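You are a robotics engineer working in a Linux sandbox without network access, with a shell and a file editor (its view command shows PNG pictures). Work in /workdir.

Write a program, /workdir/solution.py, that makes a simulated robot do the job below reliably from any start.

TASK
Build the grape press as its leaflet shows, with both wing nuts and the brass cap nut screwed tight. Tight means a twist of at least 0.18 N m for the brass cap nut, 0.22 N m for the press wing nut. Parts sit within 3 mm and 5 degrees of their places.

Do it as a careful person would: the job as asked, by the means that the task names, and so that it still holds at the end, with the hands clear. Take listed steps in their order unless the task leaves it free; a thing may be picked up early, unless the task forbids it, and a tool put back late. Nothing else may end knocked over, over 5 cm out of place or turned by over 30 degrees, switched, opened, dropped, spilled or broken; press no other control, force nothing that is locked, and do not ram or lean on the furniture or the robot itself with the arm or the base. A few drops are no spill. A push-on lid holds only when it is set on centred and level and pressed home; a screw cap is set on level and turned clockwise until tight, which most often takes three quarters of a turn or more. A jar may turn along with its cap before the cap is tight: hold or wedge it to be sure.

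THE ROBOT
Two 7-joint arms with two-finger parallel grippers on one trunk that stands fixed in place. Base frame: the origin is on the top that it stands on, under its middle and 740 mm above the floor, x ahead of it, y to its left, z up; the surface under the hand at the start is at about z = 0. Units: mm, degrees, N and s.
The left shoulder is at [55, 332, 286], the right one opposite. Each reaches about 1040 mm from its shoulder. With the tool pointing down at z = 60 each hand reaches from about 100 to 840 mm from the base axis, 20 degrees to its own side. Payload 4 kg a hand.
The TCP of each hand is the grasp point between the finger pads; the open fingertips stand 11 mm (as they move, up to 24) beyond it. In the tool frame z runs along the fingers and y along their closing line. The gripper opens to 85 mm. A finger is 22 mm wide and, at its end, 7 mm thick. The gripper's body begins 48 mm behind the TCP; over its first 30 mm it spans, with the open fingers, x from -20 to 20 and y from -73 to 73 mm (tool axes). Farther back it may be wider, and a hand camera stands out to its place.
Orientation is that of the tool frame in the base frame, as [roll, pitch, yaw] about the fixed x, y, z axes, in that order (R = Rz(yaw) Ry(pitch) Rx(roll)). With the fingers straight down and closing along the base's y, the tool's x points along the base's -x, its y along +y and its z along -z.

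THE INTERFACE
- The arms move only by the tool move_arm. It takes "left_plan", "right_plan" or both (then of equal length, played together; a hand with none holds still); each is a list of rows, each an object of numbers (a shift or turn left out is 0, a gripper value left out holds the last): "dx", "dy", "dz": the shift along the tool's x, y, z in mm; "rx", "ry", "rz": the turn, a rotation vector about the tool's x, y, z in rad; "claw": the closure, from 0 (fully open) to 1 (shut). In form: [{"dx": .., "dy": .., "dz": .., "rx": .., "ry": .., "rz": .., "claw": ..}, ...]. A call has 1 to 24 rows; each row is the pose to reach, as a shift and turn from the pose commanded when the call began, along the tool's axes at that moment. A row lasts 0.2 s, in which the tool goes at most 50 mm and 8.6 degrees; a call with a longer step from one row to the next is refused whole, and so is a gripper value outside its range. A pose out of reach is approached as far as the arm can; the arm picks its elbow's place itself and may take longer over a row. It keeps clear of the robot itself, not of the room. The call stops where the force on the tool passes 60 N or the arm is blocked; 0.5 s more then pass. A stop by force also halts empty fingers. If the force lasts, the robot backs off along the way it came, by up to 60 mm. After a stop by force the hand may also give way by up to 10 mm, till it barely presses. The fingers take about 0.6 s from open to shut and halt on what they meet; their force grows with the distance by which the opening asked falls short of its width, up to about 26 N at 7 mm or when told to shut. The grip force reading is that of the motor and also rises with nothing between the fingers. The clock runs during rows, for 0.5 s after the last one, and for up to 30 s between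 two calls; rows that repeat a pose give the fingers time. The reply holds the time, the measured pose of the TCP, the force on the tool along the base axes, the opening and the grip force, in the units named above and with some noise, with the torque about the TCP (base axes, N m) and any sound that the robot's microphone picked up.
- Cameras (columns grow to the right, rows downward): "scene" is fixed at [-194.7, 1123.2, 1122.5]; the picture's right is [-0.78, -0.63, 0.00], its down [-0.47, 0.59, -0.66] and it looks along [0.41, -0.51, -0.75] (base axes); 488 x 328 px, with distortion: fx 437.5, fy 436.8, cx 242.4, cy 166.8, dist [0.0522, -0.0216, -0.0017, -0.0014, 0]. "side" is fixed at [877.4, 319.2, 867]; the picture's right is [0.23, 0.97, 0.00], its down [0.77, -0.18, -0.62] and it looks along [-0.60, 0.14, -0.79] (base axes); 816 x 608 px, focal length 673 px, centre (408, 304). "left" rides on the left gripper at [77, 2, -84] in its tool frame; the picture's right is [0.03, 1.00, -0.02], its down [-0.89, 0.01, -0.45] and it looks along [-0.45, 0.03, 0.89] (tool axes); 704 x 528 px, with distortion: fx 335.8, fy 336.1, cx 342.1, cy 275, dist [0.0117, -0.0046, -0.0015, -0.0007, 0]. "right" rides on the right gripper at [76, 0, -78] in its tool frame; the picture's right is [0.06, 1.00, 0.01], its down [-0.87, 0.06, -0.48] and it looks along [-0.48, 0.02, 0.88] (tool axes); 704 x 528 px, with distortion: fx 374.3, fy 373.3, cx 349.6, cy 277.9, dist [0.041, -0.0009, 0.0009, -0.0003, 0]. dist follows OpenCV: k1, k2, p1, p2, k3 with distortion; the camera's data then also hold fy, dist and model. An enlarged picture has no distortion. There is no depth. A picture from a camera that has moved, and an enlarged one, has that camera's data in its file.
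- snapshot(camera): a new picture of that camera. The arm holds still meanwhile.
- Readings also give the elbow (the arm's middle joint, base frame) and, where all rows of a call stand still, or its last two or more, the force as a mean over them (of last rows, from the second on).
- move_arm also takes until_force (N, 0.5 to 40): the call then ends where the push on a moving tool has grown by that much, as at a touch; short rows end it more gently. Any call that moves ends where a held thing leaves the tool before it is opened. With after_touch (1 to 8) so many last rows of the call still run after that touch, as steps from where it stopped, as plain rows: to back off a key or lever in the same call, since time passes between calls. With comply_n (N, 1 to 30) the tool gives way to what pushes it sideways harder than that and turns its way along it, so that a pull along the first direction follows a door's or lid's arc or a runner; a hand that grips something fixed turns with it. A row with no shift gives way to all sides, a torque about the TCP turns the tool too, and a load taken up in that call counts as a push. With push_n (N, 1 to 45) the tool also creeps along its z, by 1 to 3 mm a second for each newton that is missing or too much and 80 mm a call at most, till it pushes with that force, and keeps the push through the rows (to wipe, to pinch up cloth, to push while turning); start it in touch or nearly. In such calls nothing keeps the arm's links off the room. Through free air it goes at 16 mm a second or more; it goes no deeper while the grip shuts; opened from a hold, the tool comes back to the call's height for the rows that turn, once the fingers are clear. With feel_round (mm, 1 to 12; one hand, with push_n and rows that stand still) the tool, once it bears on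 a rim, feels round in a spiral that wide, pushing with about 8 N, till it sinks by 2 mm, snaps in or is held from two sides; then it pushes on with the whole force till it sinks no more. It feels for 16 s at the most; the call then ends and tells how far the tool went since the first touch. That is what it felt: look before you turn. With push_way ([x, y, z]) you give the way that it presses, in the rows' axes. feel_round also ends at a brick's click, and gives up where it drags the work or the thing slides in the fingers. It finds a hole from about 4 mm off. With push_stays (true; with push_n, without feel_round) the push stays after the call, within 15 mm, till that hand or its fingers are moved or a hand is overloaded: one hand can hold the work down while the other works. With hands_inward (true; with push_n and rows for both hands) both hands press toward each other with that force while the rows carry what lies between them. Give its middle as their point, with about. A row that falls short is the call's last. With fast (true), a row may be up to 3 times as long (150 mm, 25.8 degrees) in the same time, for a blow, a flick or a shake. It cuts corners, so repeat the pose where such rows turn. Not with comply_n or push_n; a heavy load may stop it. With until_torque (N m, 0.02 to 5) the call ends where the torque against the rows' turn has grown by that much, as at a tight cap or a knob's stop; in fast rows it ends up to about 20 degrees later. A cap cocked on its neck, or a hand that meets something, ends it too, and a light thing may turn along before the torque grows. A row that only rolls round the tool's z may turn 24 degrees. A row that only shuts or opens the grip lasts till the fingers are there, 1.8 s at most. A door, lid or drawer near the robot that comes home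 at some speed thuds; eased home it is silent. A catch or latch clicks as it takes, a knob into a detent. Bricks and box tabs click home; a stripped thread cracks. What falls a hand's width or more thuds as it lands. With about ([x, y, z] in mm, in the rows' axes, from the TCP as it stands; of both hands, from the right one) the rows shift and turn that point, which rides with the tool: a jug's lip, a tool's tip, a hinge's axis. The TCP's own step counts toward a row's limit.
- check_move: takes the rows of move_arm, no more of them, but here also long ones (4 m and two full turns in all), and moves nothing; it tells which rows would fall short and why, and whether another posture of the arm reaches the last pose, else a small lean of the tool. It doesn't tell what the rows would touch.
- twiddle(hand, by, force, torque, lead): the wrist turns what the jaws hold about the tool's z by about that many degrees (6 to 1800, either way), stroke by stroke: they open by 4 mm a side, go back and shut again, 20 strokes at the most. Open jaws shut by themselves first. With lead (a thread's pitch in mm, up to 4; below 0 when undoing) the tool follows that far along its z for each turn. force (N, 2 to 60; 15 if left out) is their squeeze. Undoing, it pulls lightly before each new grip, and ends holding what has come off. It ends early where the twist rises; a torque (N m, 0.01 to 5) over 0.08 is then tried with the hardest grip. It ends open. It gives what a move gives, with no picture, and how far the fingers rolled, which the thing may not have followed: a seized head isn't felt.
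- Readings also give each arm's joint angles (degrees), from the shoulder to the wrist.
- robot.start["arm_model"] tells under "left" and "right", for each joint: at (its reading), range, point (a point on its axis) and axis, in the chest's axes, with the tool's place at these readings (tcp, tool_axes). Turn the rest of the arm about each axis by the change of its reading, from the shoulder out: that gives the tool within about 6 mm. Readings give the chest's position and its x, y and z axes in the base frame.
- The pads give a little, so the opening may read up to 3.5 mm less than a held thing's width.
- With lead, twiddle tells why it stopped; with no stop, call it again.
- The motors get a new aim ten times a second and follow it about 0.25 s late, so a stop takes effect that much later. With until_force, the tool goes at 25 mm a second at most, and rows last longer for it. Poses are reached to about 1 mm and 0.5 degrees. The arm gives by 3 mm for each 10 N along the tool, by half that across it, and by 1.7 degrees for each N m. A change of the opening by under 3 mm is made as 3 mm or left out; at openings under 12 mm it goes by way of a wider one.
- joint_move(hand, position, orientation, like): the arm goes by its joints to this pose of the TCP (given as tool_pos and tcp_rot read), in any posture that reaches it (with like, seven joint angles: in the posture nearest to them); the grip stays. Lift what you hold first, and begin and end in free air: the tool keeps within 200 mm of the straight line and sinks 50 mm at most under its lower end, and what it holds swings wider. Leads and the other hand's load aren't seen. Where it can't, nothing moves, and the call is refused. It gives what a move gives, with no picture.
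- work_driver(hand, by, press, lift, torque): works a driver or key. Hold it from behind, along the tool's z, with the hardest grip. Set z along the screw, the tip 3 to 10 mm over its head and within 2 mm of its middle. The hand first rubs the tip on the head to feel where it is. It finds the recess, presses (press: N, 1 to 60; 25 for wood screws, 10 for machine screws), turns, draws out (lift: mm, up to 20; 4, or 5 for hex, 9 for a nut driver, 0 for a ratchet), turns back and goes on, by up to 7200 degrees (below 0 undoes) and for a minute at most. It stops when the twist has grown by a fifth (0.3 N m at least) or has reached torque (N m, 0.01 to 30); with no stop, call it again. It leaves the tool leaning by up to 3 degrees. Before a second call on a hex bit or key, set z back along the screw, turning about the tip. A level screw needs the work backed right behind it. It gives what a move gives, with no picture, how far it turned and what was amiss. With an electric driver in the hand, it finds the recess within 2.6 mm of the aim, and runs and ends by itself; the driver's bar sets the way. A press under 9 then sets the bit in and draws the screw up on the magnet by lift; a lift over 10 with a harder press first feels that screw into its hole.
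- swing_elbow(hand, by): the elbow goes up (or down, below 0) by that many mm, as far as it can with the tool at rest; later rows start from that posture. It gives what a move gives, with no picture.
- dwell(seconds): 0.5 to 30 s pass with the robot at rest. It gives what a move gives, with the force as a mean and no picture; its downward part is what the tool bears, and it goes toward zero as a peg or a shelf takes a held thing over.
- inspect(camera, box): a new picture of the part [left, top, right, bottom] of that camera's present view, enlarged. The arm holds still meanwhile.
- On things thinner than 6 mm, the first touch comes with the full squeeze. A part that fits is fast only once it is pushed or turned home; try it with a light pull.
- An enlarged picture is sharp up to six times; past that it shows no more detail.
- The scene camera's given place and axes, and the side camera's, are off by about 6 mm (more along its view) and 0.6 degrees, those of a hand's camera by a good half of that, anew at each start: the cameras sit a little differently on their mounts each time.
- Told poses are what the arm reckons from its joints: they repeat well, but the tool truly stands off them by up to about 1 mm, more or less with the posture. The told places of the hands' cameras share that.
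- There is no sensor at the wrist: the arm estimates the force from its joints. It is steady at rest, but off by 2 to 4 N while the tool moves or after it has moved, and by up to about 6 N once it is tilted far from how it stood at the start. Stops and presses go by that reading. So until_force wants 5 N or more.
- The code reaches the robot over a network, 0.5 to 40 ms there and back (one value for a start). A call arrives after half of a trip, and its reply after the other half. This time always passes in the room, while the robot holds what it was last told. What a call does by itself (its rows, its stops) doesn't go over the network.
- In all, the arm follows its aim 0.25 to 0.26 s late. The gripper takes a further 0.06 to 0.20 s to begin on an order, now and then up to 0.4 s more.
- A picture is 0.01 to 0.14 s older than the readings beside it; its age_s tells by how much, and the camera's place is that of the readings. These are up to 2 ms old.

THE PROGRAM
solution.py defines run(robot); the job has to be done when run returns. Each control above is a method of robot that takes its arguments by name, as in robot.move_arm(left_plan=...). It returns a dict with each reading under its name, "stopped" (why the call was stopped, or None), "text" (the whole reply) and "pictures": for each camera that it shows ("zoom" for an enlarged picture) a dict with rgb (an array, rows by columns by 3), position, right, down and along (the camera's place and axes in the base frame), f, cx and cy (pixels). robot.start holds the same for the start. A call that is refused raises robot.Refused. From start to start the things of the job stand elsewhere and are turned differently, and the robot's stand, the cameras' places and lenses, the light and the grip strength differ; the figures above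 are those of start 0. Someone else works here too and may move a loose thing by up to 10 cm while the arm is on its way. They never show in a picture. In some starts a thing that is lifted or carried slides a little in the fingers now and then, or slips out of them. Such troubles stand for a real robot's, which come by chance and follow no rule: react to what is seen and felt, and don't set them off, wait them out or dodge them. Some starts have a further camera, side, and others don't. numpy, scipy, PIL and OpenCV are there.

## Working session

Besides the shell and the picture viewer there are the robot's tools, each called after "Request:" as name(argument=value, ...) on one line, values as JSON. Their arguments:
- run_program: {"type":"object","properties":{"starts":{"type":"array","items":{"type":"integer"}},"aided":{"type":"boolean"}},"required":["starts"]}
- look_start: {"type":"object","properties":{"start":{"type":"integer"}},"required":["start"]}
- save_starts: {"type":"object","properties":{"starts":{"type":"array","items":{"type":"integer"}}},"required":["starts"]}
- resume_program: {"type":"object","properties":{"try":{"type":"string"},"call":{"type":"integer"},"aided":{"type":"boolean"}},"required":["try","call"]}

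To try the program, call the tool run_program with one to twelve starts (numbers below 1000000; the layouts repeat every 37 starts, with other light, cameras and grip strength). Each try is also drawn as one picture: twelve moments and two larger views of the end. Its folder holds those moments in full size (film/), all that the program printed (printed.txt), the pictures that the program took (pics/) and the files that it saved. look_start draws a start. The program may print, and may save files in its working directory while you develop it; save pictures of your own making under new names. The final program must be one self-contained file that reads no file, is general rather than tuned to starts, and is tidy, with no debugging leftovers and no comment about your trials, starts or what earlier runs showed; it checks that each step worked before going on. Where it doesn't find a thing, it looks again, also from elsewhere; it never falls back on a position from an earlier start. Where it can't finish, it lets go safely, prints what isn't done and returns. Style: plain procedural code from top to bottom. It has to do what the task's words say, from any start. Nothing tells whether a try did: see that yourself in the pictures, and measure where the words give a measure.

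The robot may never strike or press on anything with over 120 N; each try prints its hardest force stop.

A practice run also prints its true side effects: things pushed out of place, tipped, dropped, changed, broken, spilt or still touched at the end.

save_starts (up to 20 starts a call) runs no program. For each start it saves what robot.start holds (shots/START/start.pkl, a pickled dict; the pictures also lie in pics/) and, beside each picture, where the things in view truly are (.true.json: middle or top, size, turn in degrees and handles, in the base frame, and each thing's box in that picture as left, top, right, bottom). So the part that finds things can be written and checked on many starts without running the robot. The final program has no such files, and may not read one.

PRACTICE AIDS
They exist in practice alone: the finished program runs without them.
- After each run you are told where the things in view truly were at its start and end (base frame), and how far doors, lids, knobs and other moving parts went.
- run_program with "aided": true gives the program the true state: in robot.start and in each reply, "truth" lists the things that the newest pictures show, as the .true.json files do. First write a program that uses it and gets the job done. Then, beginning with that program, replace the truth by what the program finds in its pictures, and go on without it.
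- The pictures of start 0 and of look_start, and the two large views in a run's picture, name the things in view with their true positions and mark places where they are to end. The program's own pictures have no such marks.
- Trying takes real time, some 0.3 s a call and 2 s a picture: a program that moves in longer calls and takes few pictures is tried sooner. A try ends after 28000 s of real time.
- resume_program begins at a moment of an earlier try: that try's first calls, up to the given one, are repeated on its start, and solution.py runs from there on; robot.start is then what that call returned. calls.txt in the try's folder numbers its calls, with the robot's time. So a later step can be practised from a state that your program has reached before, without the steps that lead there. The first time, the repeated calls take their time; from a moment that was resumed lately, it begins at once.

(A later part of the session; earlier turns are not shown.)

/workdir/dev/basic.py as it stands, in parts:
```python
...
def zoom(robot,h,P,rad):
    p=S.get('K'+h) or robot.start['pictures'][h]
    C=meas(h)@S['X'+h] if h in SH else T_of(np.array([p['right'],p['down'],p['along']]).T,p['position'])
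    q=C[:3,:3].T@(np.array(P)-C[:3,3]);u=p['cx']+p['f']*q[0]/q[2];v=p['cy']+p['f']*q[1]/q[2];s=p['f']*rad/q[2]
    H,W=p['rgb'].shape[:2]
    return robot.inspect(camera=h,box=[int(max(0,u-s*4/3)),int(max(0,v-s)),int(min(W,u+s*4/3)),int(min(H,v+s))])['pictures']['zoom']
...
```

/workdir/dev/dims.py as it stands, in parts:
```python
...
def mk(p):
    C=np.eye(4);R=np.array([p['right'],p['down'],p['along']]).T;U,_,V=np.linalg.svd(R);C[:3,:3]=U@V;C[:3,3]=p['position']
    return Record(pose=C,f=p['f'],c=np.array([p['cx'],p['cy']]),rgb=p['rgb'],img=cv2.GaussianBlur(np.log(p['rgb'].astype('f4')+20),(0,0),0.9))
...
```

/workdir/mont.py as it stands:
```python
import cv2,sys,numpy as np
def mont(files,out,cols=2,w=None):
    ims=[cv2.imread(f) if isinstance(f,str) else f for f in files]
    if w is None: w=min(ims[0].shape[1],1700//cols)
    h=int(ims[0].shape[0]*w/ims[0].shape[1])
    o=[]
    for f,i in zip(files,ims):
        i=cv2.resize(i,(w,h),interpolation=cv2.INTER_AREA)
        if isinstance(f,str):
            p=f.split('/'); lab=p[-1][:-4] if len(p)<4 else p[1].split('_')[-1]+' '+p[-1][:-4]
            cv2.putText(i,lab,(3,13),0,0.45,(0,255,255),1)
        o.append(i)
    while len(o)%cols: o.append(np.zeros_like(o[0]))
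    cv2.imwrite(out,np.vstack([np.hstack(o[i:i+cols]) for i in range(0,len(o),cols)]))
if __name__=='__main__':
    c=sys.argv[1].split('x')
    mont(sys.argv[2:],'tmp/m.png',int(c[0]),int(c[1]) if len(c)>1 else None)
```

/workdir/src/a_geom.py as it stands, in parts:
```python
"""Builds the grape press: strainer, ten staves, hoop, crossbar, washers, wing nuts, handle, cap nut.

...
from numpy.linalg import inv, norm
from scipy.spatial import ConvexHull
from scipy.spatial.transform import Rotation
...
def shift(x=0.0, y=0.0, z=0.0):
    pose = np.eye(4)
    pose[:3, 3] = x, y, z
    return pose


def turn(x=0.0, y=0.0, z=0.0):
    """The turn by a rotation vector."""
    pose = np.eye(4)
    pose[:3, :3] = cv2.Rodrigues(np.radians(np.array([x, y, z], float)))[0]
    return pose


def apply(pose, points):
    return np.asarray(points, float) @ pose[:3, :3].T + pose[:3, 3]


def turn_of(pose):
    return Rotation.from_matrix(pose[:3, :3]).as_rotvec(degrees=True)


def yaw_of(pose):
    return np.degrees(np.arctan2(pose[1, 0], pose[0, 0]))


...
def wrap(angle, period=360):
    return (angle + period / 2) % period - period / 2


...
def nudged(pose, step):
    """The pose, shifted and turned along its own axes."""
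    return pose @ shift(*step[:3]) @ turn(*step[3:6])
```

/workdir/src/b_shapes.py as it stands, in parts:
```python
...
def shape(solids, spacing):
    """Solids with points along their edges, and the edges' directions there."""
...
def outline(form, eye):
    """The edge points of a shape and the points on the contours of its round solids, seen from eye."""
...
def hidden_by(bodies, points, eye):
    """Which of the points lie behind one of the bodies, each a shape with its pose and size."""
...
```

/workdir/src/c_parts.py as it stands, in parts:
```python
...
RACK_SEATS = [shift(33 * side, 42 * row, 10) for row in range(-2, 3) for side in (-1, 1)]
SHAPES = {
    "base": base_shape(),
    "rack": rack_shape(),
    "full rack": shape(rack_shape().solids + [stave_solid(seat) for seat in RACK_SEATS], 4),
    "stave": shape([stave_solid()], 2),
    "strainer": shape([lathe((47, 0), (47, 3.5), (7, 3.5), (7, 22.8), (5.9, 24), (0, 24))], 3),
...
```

View /workdir/tmp/m.png

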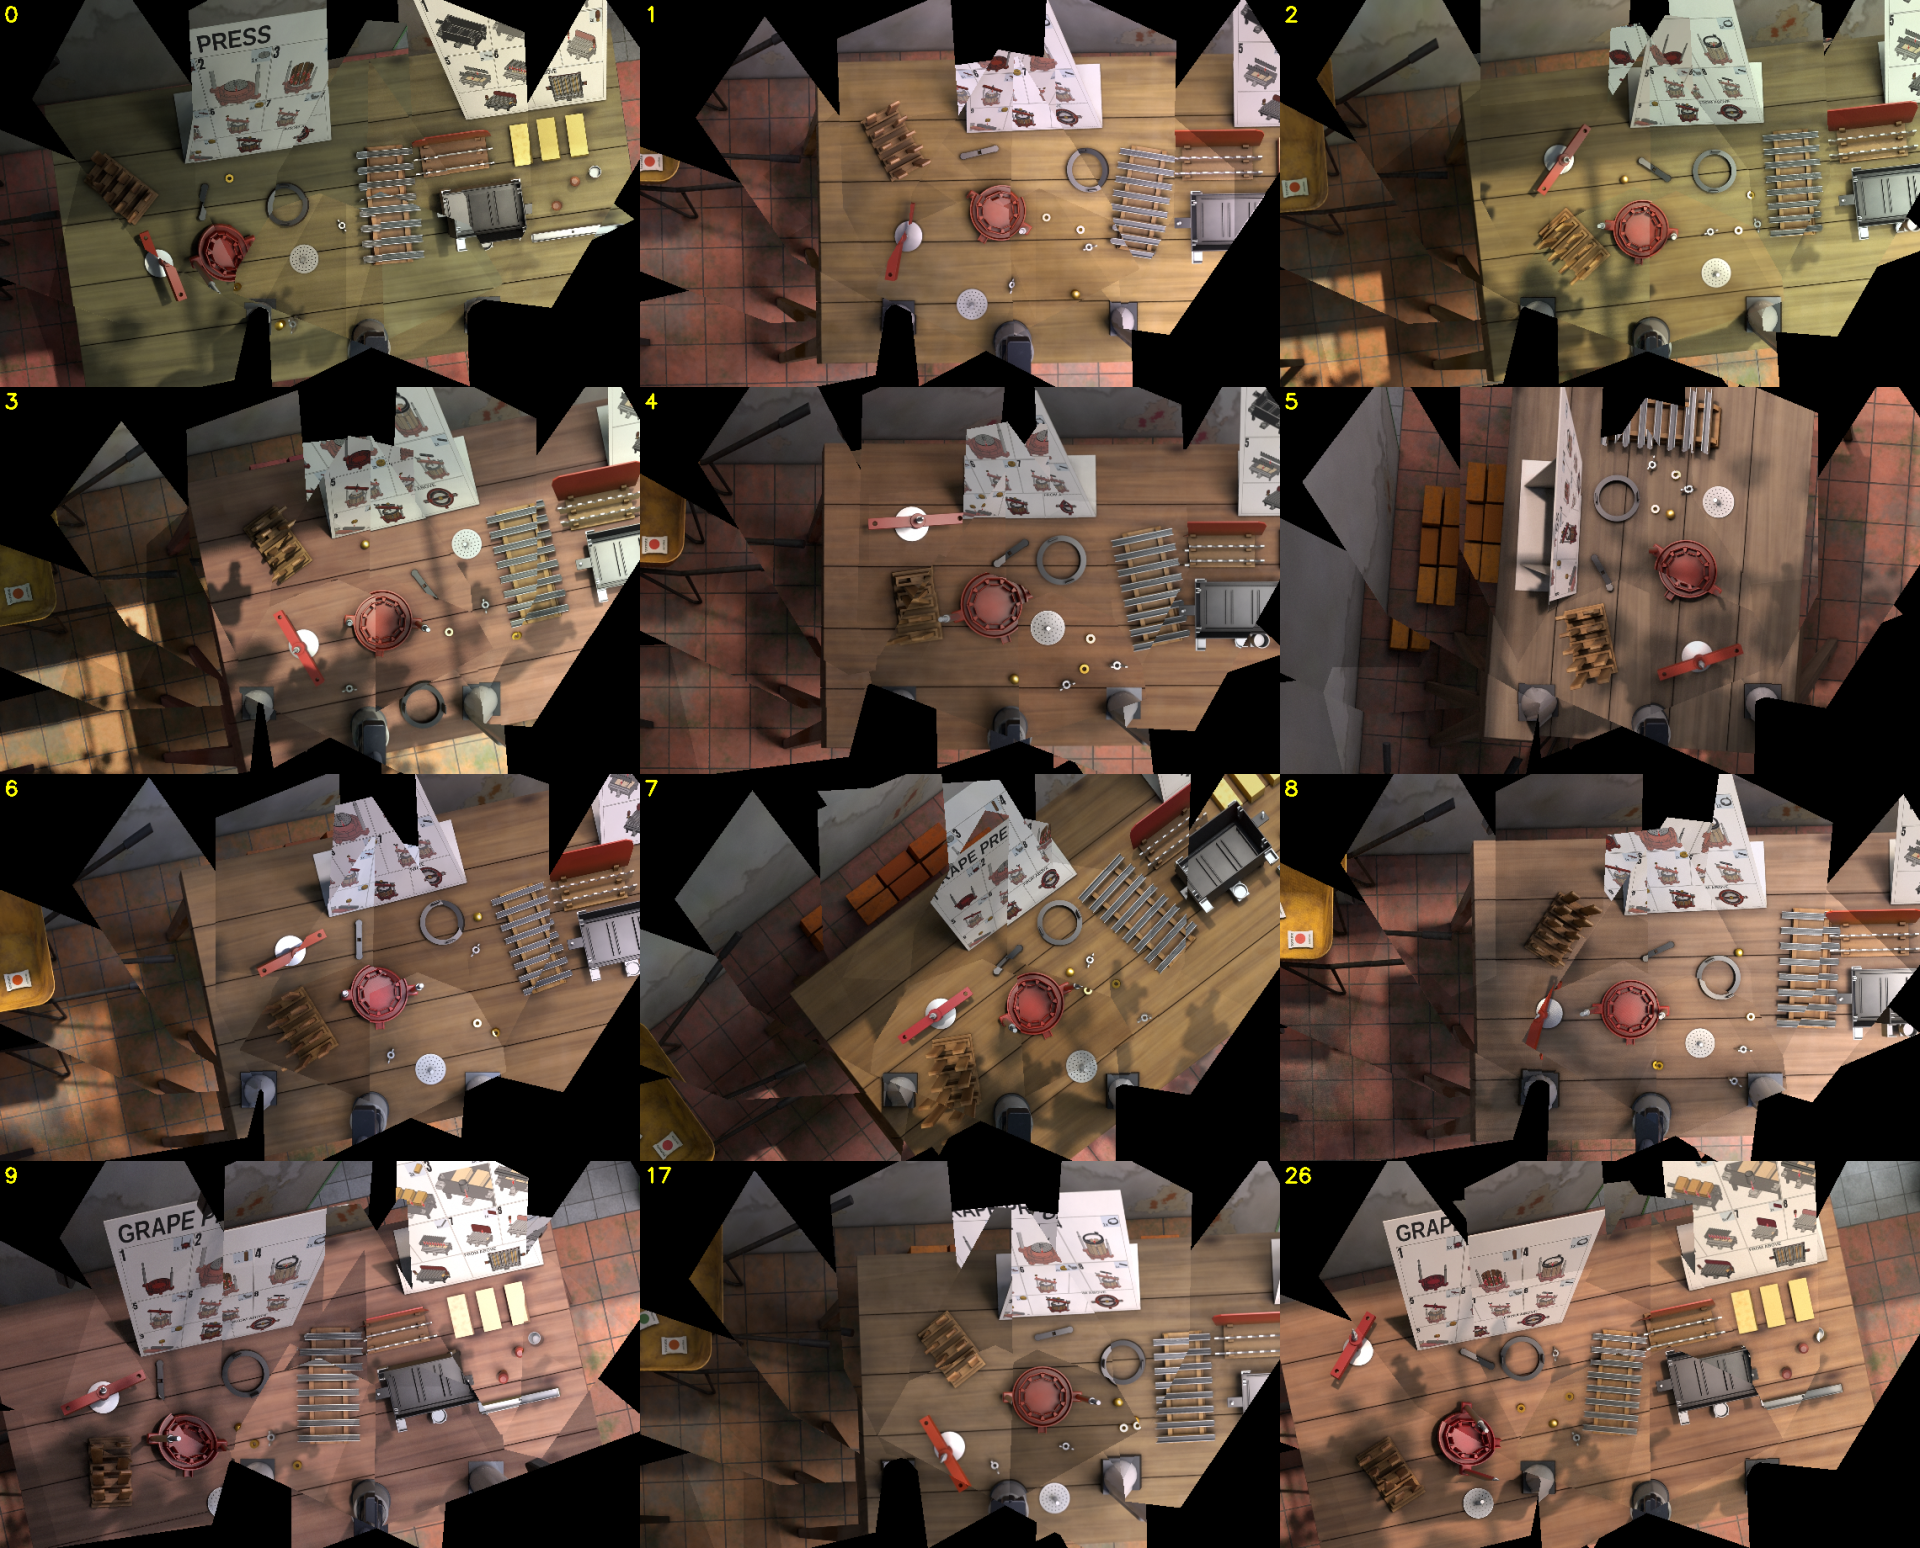

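```bash
cd /workdir
cat > src/e_vision.py <<'E'

# ---------------------------------------------------------------- pictures

def camera_pose(shot):
    pose = shift(*shot["position"])
    pose[:3, :3] = Rotation.from_matrix(np.transpose([shot["right"], shot["down"], shot["along"]])).as_matrix()
    return pose


def project(picture, points):
    local = apply(inv(picture.pose), points)
    return picture.centre + picture.focal * local[..., :2] / np.maximum(local[..., 2:], 1)


def inside(picture, pixels, margin):
    return ((pixels > margin) & (pixels < np.array(picture.image.shape[1::-1]) - 1 - margin)).all(-1)


def plan_view(picture, image, corner, cell, counts):
    """An image of the picture's size laid onto the level plane through corner, and where it covers it."""
    lens = np.array([[picture.focal, 0, picture.centre[0]], [0, picture.focal, picture.centre[1]], [0, 0, 1]])
    mapping = lens @ (inv(picture.pose) @ shift(*corner))[:3, [0, 1, 3]] @ np.diag([cell, cell, 1])
    flags = cv2.INTER_LINEAR | cv2.WARP_INVERSE_MAP
    covered = cv2.warpPerspective(np.ones(image.shape[:2], np.uint8), mapping, counts, flags=flags)
    return (cv2.warpPerspective(image, mapping, counts, flags=flags, borderMode=cv2.BORDER_REPLICATE),
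            cv2.erode(covered, np.ones((3, 3))))


def edge_field(image):
    """For each pixel, the squared colour gradient as a complex number with twice the gradient's angle."""
    gradient = cv2.Sobel(image, -1, 1, 0, scale=1 / 8) + 1j * cv2.Sobel(image, -1, 0, 1, scale=1 / 8)
    return np.einsum("ijk,ijk->ij", gradient, gradient)


def sized(job, pose):
    return pose @ np.diag([job.size, job.size, job.size, 1])


def scan(job, picture, name, guess, reach, yaws, cell, count):
    """The poses at the height of the guess, and within reach of it, where the picture has most of a part's edges."""
    form = SHAPES[name]
    rest = sized(job, shift(*-guess[:3, 3]) @ guess)
    points, ways = apply(rest, form.points), form.ways @ guess[:3, :3].T
    eyes = [apply(turn(z=angle), (170, 0, 500)) for angle in range(10, 360, 60)]
    weights = sum(~hidden_by([(form, rest)], points, eye) for eye in eyes) * (abs(ways[:, 2]) < 0.35)
    radius = norm(points[:, :2], axis=1).max() + 2 * cell
    side = fft.next_fast_len(int(2 * (reach + radius) / cell) + 1)
    corner = guess[:3, 3] - (side // 2 * cell, side // 2 * cell, 0)
    image = cv2.GaussianBlur(picture.image, (0, 0), 0.5 * cell * picture.focal / norm((picture.pose - guess)[:3, 3]))
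    levels, left = [], weights.copy()
    while len(levels) < 4 and left.sum() > 0.1 * weights.sum():
        near = abs(points[:, 2] - np.unique(points[:, 2].round())[:, None]) < 1.5 * cell
        chosen = near[np.argmax(near @ left)] & (left > 0)
        view, covered = plan_view(picture, image, corner + (0, 0, points[chosen, 2].mean()), cell, (side, side))
        field = edge_field(view)
        strength = abs(field)
        field *= covered / (strength + cv2.blur(strength, (7, 7)) + 1e-4)
        levels.append((chosen, fft.fft2(field)))
        left[chosen] = 0
    best, best_yaw = np.zeros((2, side, side), np.float32)
    for yaw in yaws:
        spin = np.exp(1j * np.radians(yaw))
        total = 0
        for chosen, spectrum in levels:
            places = points[chosen] @ (1, 1j, 0) * spin / cell
            template = np.zeros((side, side), np.complex64)
            np.add.at(template, (places.imag.round().astype(int), places.real.round().astype(int)),
                      -weights[chosen] * (ways[chosen] @ (1, 1j, 0) * spin) ** 2)
            total = total + spectrum * fft.fft2(template).conj()
        match = fft.ifft2(total).real
        best_yaw[match > best] = yaw
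        best = np.maximum(best, match)
    rows, columns = np.nonzero((best == cv2.dilate(best, np.ones((7, 7)))) & (best > 0))
    peaks = [(row, column) for row, column in zip(rows, columns) if max(abs(row - side // 2), abs(column - side // 2)) * cell <= reach]
    return [(shift(*corner + (column * cell, row * cell, 0)) @ turn(z=best_yaw[row, column]) @ shift(*-guess[:3, 3]) @ guess, best[row, column] / (weights - left).sum())
            for row, column in sorted(peaks, key=lambda peak: -best[peak])[:count]]


def edges_across(picture, pixels, normals, reach):
    """The places and the weights of the picture's edges along each normal."""
    steps = np.arange(-reach - 1, reach + 2)
    spots = pixels[:, None] + steps[:, None] * normals[:, None]
    tangents = normals[:, None, ::-1] * (-1, 1)
    samples = sum(cv2.remap(picture.edges, np.float32(spots + along * tangents), None, cv2.INTER_LINEAR) for along in (-2, 0, 2)) / 3
    doubled = (normals @ (1, 1j))[:, None] ** 2
    across = np.maximum(samples[..., 0] * doubled.real + samples[..., 1] * doubled.imag, 0)
    before, here, after = np.sqrt([across[:, :-2], across[:, 1:-1], across[:, 2:]])
    peak = (here > before) & (here >= after)
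    return (steps[1:-1] + peak * 0.5 * (before - after) / np.minimum(before - 2 * here + after, -1e-9),
            peak * (across / (samples[..., 2] + picture.grain))[:, 1:-1] ** 2)


def fit(job, picture, name, guess, spread, slack=2.0, screens=()):
    """Fits a part's edges to the picture's. Returns its pose and the share of its edges that are matched.

    spread: how far the pose may be from the guess along and about its axes; slack: how far its edges may be;
    screens: bodies that may hide it."""
    form, eye = SHAPES[name], picture.pose[:3, 3]
    stiffness = np.diag(1 / np.square(np.maximum(spread, 1e-3)))
    pixels_per_mm = picture.focal / norm(eye - guess[:3, 3])
    finest = max(1.0, 0.25 * pixels_per_mm)
    pose, moved = guess, np.zeros(6)
    for stage, blur in enumerate([*np.geomspace(max(slack * pixels_per_mm, finest), finest, 6), finest]):
        placing = sized(job, pose)
        if stage in (0, 4):
            points, ways = outline(form, apply(inv(placing), eye))
            shown = ~hidden_by([(form, placing)], apply(placing, points), eye)
            points, ways = points[shown], ways[shown]
            seen = inside(picture, project(picture, apply(placing, points)), 4) & ~hidden_by(screens, apply(placing, points), eye)
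            points, ways = points[seen], ways[seen]
            if seen.sum() < 12:
                return guess, 0.0
        pixels = project(picture, apply(placing, points))
        tangents = project(picture, apply(placing, points + 0.1 * ways)) - pixels
        normals = tangents[:, ::-1] * (-1, 1) / (norm(tangents, axis=1, keepdims=True) + 1e-12)
        offsets, weights = edges_across(picture, pixels, normals, int(3 * blur) + 1)
        slopes = np.transpose([((project(picture, apply(sized(job, nudged(pose, step)), points)) - pixels) * normals).sum(1)
                               for step in np.eye(6) / 100]) * 100
        step = np.zeros(6)
        for _ in range(5):
            pull = weights * np.exp(-0.5 * ((offsets - (slopes @ step)[:, None]) / blur) ** 2)
            trust = 0.3 / (pull.sum(1) + 0.3) / blur ** 2
            step = np.linalg.solve(slopes.T @ (slopes * (trust * pull.sum(1))[:, None]) + stiffness,
                                   slopes.T @ (trust * (pull * offsets).sum(1)) - stiffness @ moved)
        pose, moved = nudged(pose, step), moved + step
    return pose, pull.max(1).sum() / max(len(points), 0.3 * len(seen))

E
sed -i 's/^from scipy.spatial import ConvexHull/from scipy import fft\nfrom scipy.spatial import ConvexHull/' src/a_geom.py
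cat > dev/lib.py <<'E'
import sys,glob,json,pickle,time;sys.path.insert(0,"/workdir")
for f_ in sorted(glob.glob('/workdir/src/*.py')): exec(compile(open(f_).read(),f_,'exec'))
from mont import mont
np.set_printoptions(suppress=True,linewidth=200,precision=2)
def load(f):
    p=json.load(open(f[:-4]+'.json'));p['rgb']=cv2.imread(f)[...,::-1].copy()
    image=cv2.GaussianBlur(np.log(np.float32(p['rgb'])+20),(0,0),0.8);F=edge_field(image)
    return Record(pose=camera_pose(p),focal=p['f'],centre=np.array([p['cx'],p['cy']]),rgb=p['rgb'],image=image,edges=np.dstack([F.real,F.imag,abs(F)]),grain=4*np.median(abs(F))+2e-5,file=f)
def truth(S):
    pts={}
    for f in glob.glob(f'/workdir/shots/{S%37}/pics/*.true.json'):
        t=json.load(open(f));t=t if isinstance(t,list) else t.get('things',t)
        for o in t: pts[(o['name'],tuple(o['centre']))]=o
    return list(pts.values())
def draw(job,pic,name,pose,im=None,col=(0,255,0),k=1,screens=()):
    if im is None: im=cv2.resize(pic.rgb[...,::-1].copy(),None,fx=k,fy=k)
    T=sized(job,pose);eye=pic.pose[:3,3];P=apply(T,outline(SHAPES[name],apply(inv(T),eye))[0]);P=P[~hidden_by([(SHAPES[name],T),*screens],P,eye)]
    for u in project(pic,P): cv2.circle(im,tuple(np.round(((u+.5)*k-.5)*16).astype(int)),12,col,-1,cv2.LINE_AA,4)
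    return im
def crop(pic,P,rad,size=120,im=None):
    u=project(pic,P);r=rad*pic.focal/norm(P-pic.pose[:3,3]);k=size/2/r
    return cv2.warpAffine(pic.rgb[...,::-1].copy() if im is None else im,np.array([[k,0,size/2-k*u[0]],[0,k,size/2-k*u[1]]]),(size,size))
E
cat > dev/t6.py <<'E'
exec(open('dev/lib.py').read())
K={'base':(range(0,180,4),3),'full rack':(range(0,180,3),2.5),'crossbar':(range(0,180,3),3),'hoop':(range(0,180,20),2),'strainer':([0],2),'handle':(range(0,180,5),2),'washer':([0],1.2),'wing nut':(range(0,180,15),1.2),'cap nut':([0],1.2)}
for S in map(int,sys.argv[1:]):
    b=[o for o in truth(S) if 'base' in o['name']][0];job=Record(size=b['size'][2]/195);z0=b['centre'][2]-b['size'][2]/2
    res=[];tm={k:[0,0] for k in K}
    for f in sorted(glob.glob(f'runs/009_start{S}/pics/*zoom.png')):
        p=load(f);d=p.pose[:3,:3]@[*((np.array([352,264])-p.centre)/p.focal),1];c=p.pose[:3,3]+d*(z0-p.pose[2,3])/d[2]
        if norm(c[:2]-b['centre'][:2])>650: continue
        for k,(yaws,cell) in K.items():
            t=time.time();C=scan(job,p,k,shift(*c),300,yaws,cell,4 if cell<2 else 2);tm[k][0]+=time.time()-t;t=time.time()
            for T,sc in C:
                T2,s2=fit(job,p,k,T,(3,3,3,.3,.3,5),cell*.8)
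                res.append((k,f,T2,sc,s2))
            tm[k][1]+=time.time()-t
    pickle.dump((job,res),open(f'tmp/cand{S}.pkl','wb'));print(S,{k:np.round(v,1) for k,v in tm.items()})
E
export OMP_NUM_THREADS=1 OPENBLAS_NUM_THREADS=1; (python3 dev/t6.py 0 1 2 3 4 5 & python3 dev/t6.py 6 7 8 9 17 26; wait) | cut -c1-330 | head -3
cat > dev/t7.py <<'E'
exec(open('dev/lib.py').read())
import functools
ld=functools.lru_cache(40)(load)
N={'base':2,'full rack':2,'crossbar':2,'hoop':2,'strainer':2,'handle':2,'washer':4,'wing nut':4,'cap nut':4}
rows=[]
for S in (0,1,2,3,4,5,6,7,8,9,17,26):
    job,res=pickle.load(open(f'tmp/cand{S}.pkl','rb'));row=[]
    for k,n in N.items():
        out=[]
        for r in sorted([r for r in res if r[0]==k],key=lambda r:-r[4]):
            if all(norm((r[2]-o[2])[:2,3])>(15 if n==4 else 40) for o in out): out.append(r)
        for r in out[:n]:
            p=ld(r[1]);rad=norm(SHAPES[k].points[:,:2],axis=1).max()*1.1+12
            im=crop(p,r[2][:3,3]+[0,0,SHAPES[k].points[:,2].mean()],rad,80)
            cv2.putText(im,'%d %d'%(100*r[4],100*r[3]),(1,12),0,.45,(0,255,255),1);row.append(im)
    rows.append(np.hstack(row))
cv2.imwrite('tmp/m.png',np.vstack(rows))
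E
python3 dev/t7.py
```

```text
6 {'base': array([3.1, 1.6]), 'full rack': array([4.2, 1.4]), 'crossbar': array([2.4, 0.4]), 'hoop': array([0.7, 0.3]), 'strainer': array([0.4, 0.2]), 'handle': array([1.9, 0.3]), 'washer': array([0.7, 0.3]), 'wing nut': array([2.4, 0.4]), 'cap nut': array([0.6, 0.3])}
7 {'base': array([2.8, 1.4]), 'full rack': array([3.8, 1.2]), 'crossbar': array([2.2, 0.4]), 'hoop': array([0.6, 0.3]), 'strainer': array([0.3, 0.2]), 'handle': array([1.6, 0.3]), 'washer': array([0.6, 0.3]), 'wing nut': array([2.1, 0.4]), 'cap nut': array([0.6, 0.3])}
8 {'base': array([3.2, 1.6]), 'full rack': array([3.9, 1.4]), 'crossbar': array([2.5, 0.4]), 'hoop': array([0.7, 0.3]), 'strainer': array([0.4, 0.2]), 'handle': array([1.9, 0.3]), 'washer': array([0.6, 0.3]), 'wing nut': array([2.5, 0.4]), 'cap nut': array([0.7, 0.3])}
```

View /workdir/tmp/m.png

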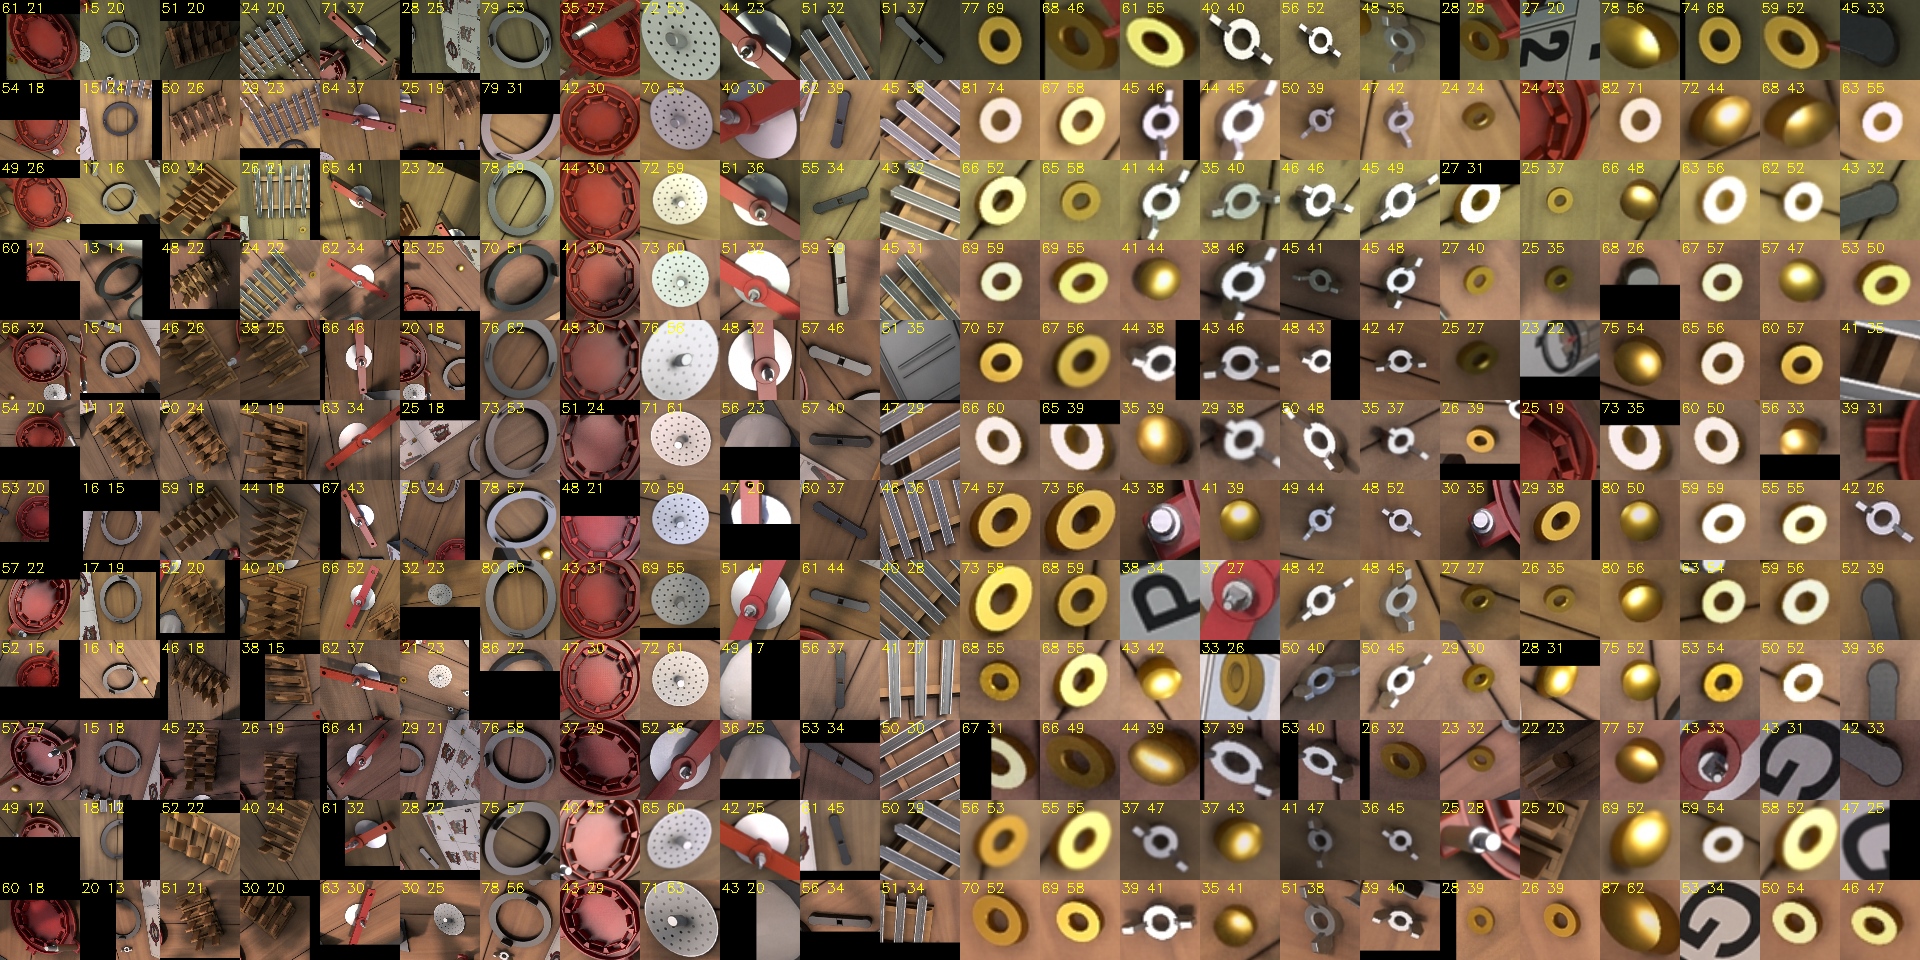

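```bash
cd /workdir && cat > dev/t5.py <<'E'
exec(open('dev/lib.py').read())
for S in range(37):
    t=truth(S);b=[o for o in t if 'base' in o['name']][0];s=b['size'][2]/195
    st=[o for o in t if 'stave' in o['name']];P=np.array([o['centre'] for o in st],float);y=np.array([o['yaw'] for o in st]);y0=y[0]+np.median(wrap(y-y[0],180))
    L=apply(turn(z=-y0),P-P.mean(0))/s;G=np.array([T[:2,3] for T in RACK_SEATS])
    d=L[:,None,:2]-G;e=d[np.arange(len(L)),norm(d,axis=2).argmin(1)];m=np.median(e,0);e-=m
    odd=[(np.round(L[i,:2]-m),e[i].round(),L[i,2].round(),wrap(y[i]-y0,180)) for i in range(len(L)) if norm(e[i])>3]
    tl=[(o['name'],o['tilt']) for o in t if abs(o.get('tilt',0))>2]
    if odd or tl or len(st)!=10: print(S,len(st),odd,tl)
print(t[0],t[-1])
log=pickle.load(open('runs/009_start3/log.pkl','rb'));F=sorted(glob.glob('runs/009_start3/pics/*zoom.png'))
for (h,T,w),f in list(zip(log,F))[:8]:
    X=inv(T)@camera_pose(json.load(open(f[:-4]+'.json')));print(h,X[:3,3],turn_of(X))
print(json.load(open(f[:-4]+'.json')))
E
python3 dev/t5.py
```

```text
3 10 [(array([-30.,  60.]), array([ 3., 18.]), np.float64(0.0), np.float64(0.0))] []
4 10 [(array([ 21., -64.]), array([-12.,  20.]), np.float64(0.0), np.float64(-1.0))] []
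9 10 [(array([-33.,  18.]), array([-0., 18.]), np.float64(0.0), np.float64(-1.0))] []
12 10 [(array([ -45., -102.]), array([-12., -18.]), np.float64(0.0), np.float64(0.0))] []
14 10 [(array([ 32., -24.]), array([-1., 18.]), np.float64(0.0), np.float64(-1.0))] []
15 10 [(array([35., 23.]), array([  2., -19.]), np.float64(0.0), np.float64(-1.0)), (array([ 37., -18.]), array([  4., -18.]), np.float64(0.0), np.float64(1.0)), (array([-32.,  61.]), array([ 1., 19.]), np.float64(0.0), np.float64(2.0))] []
18 10 [(array([  31., -103.]), array([ -2., -19.]), np.float64(0.0), np.float64(-2.0))] []
23 10 [(array([34., 60.]), array([ 1., 18.]), np.float64(0.0), np.float64(0.0))] []
28 10 [(array([-34.,  60.]), array([-1., 18.]), np.float64(0.0), np.float64(2.0)), (array([-16.,  21.]), array([17., 21.]), np.float64(0.0), np.float64(11.0))] []
35 10 [(array([ 42., -65.]), array([ 9., 19.]), np.float64(0.0), np.float64(2.0)), (array([-28.,  65.]), array([  5., -19.]), np.float64(0.0), np.float64(2.0))] []
{'name': 'grape press base', 'centre': [268.0, 93.0, 87.0], 'size': [229.0, 194.0, 194.0], 'yaw': 152.0, 'tilt': 0, 'foot_top_z': [-10.0, 184.0], 'box': [-6, -4, 84, 35]} {'name': 'thick washer', 'centre': [276.0, -121.0, -6.0], 'size': [25.0, 25.0, 8.0], 'yaw': 119.0, 'tilt': 0, 'foot_top_z': [-10.0, -2.0]}
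right [ 81.19   3.77 -78.96] [-25.53 -20.77  87.63]
right [ 81.28   3.73 -79.06] [-25.53 -20.78  87.62]
right [ 81.2    3.75 -79.06] [-25.51 -20.71  87.71]
right [ 81.06   3.79 -79.16] [-25.47 -20.66  87.75]
right [ 81.45   3.88 -78.52] [-25.53 -20.81  87.67]
right [ 81.46   3.88 -78.62] [-25.53 -20.81  87.67]
right [ 81.36   3.96 -78.77] [-25.52 -20.79  87.61]
right [ 81.44   3.91 -78.77] [-25.5  -20.78  87.61]
{'position': [407.9, -664.6, 478.1], 'right': [-0.8364, 0.546, 0.0493], 'down': [0.4942, 0.712, 0.4989], 'along': [0.2372, 0.4416, -0.8653], 'f': 527.1, 'cx': 141.7, 'cy': 412.7, 'age_s': 0.04}
```

```bash
cd /workdir
cat > dev/t8.py <<'E'
exec(open('dev/lib.py').read())
def find_clutter(job, pictures):
    cell, side = 3, 400
    corner = job.base.pose[:3, 3] - (side / 2 * cell, side / 2 * cell, 0)
    views, paling, busy = np.zeros((side, side)) + 1e-6, 0, 0
    for picture in pictures:
        pale, covered = plan_view(picture, cv2.medianBlur(picture.image @ np.float32([-1, 0, 2]), 5), corner, cell, (side, side))
        pale = cv2.morphologyEx(pale, cv2.MORPH_CLOSE, np.ones((5, 5)))
        rise = cv2.Sobel(pale, -1, 1, 0) + 1j * cv2.Sobel(pale, -1, 0, 1)
        sharp = abs(edge_field(cv2.morphologyEx(picture.image, cv2.MORPH_CLOSE, np.ones((9, 9))))) > 0.05**2
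        views += covered
        paling += covered * rise / (abs(rise) + 2)
        busy += covered * plan_view(picture, cv2.dilate(np.uint8(sharp), np.ones((15, 15))), corner+(0,0,20), cell, (side, side))[0]
    edges = []
    for yaw in range(0, 360, 2):
        turned = cv2.warpAffine((paling / views * np.exp(-1j * np.radians(yaw))).real, cv2.getRotationMatrix2D((side / 2, side / 2), yaw, 1), (side, side))
        along = cv2.blur(turned, (3, 400 // cell))[:, side // 2 + 50:side // 2 + 150]
        row, column = np.unravel_index(along.argmax(), along.shape)
        edges.append((along.max(), yaw, (column + 50) * cell, (row - side / 2) * cell))
    v, yaw, x, y = max(edges)
    return shift(*job.base.pose[:3, 3]) @ turn(z=yaw) @ shift(x, y), v, max(e[0] for e in edges if abs(wrap(e[1]-yaw))>20), busy / views, corner
ims=[]
for S in (0,1,2,3,4,5,6,7,8,9,17,26):
    job,res=pickle.load(open(f'tmp/cand{S}.pkl','rb'));job.base=Record(pose=max([r for r in res if r[0]=='base'],key=lambda r:r[4])[2])
    P=[load(f) for f in sorted(glob.glob(f'runs/009_start{S}/pics/*zoom.png'))];t=time.time()
    T,v,v2,busy,corner=find_clutter(job,P);print(S,T[:2,3],yaw_of(T).round(),round(v,2),round(v2,2),round(time.time()-t,1))
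    V=[plan_view(p,p.rgb,corner,3,(400,400)) for p in P];im=(sum(a*1.*c[...,None] for a,c in V)/(sum(c*1. for a,c in V)[...,None]+1e-6)).astype('u1')[...,::-1].copy()
    im[busy>.55,0]=255
    cv2.polylines(im,[((apply(T,[(0,-200,0),(0,200,0),(165,200,0),(165,-200,0)])-corner)[:,:2]/3).astype('i4')],True,(0,255,0));ims.append(im)
mont(ims,'tmp/m.png',4,400)
E
python3 dev/t8.py
```

```text
0 [550.25 317.92] 10.0 0.41 0.12 0.6
1 [615.81 -73.07] 2.0 0.48 0.19 0.5
2 [ 632.13 -139.86] 2.0 0.45 0.32 0.5
3 [ 607.41 -132.09] 14.0 0.39 0.29 0.5
4 [608.74 -56.63] 0.0 0.44 0.29 0.5
5 [957.08 243.42] 102.0 0.4 0.17 0.5
6 [626.27 -82.58] 14.0 0.51 0.24 0.6
7 [590.89 -36.12] 36.0 0.44 0.19 0.4
8 [ 594.31 -143.44] 2.0 0.38 0.15 0.5
9 [474.31 427.77] 12.0 0.4 0.16 0.5
17 [ 548.85 -188.84] 4.0 0.37 0.22 0.5
26 [483.24 462.13] 12.0 0.41 0.17 0.5
```

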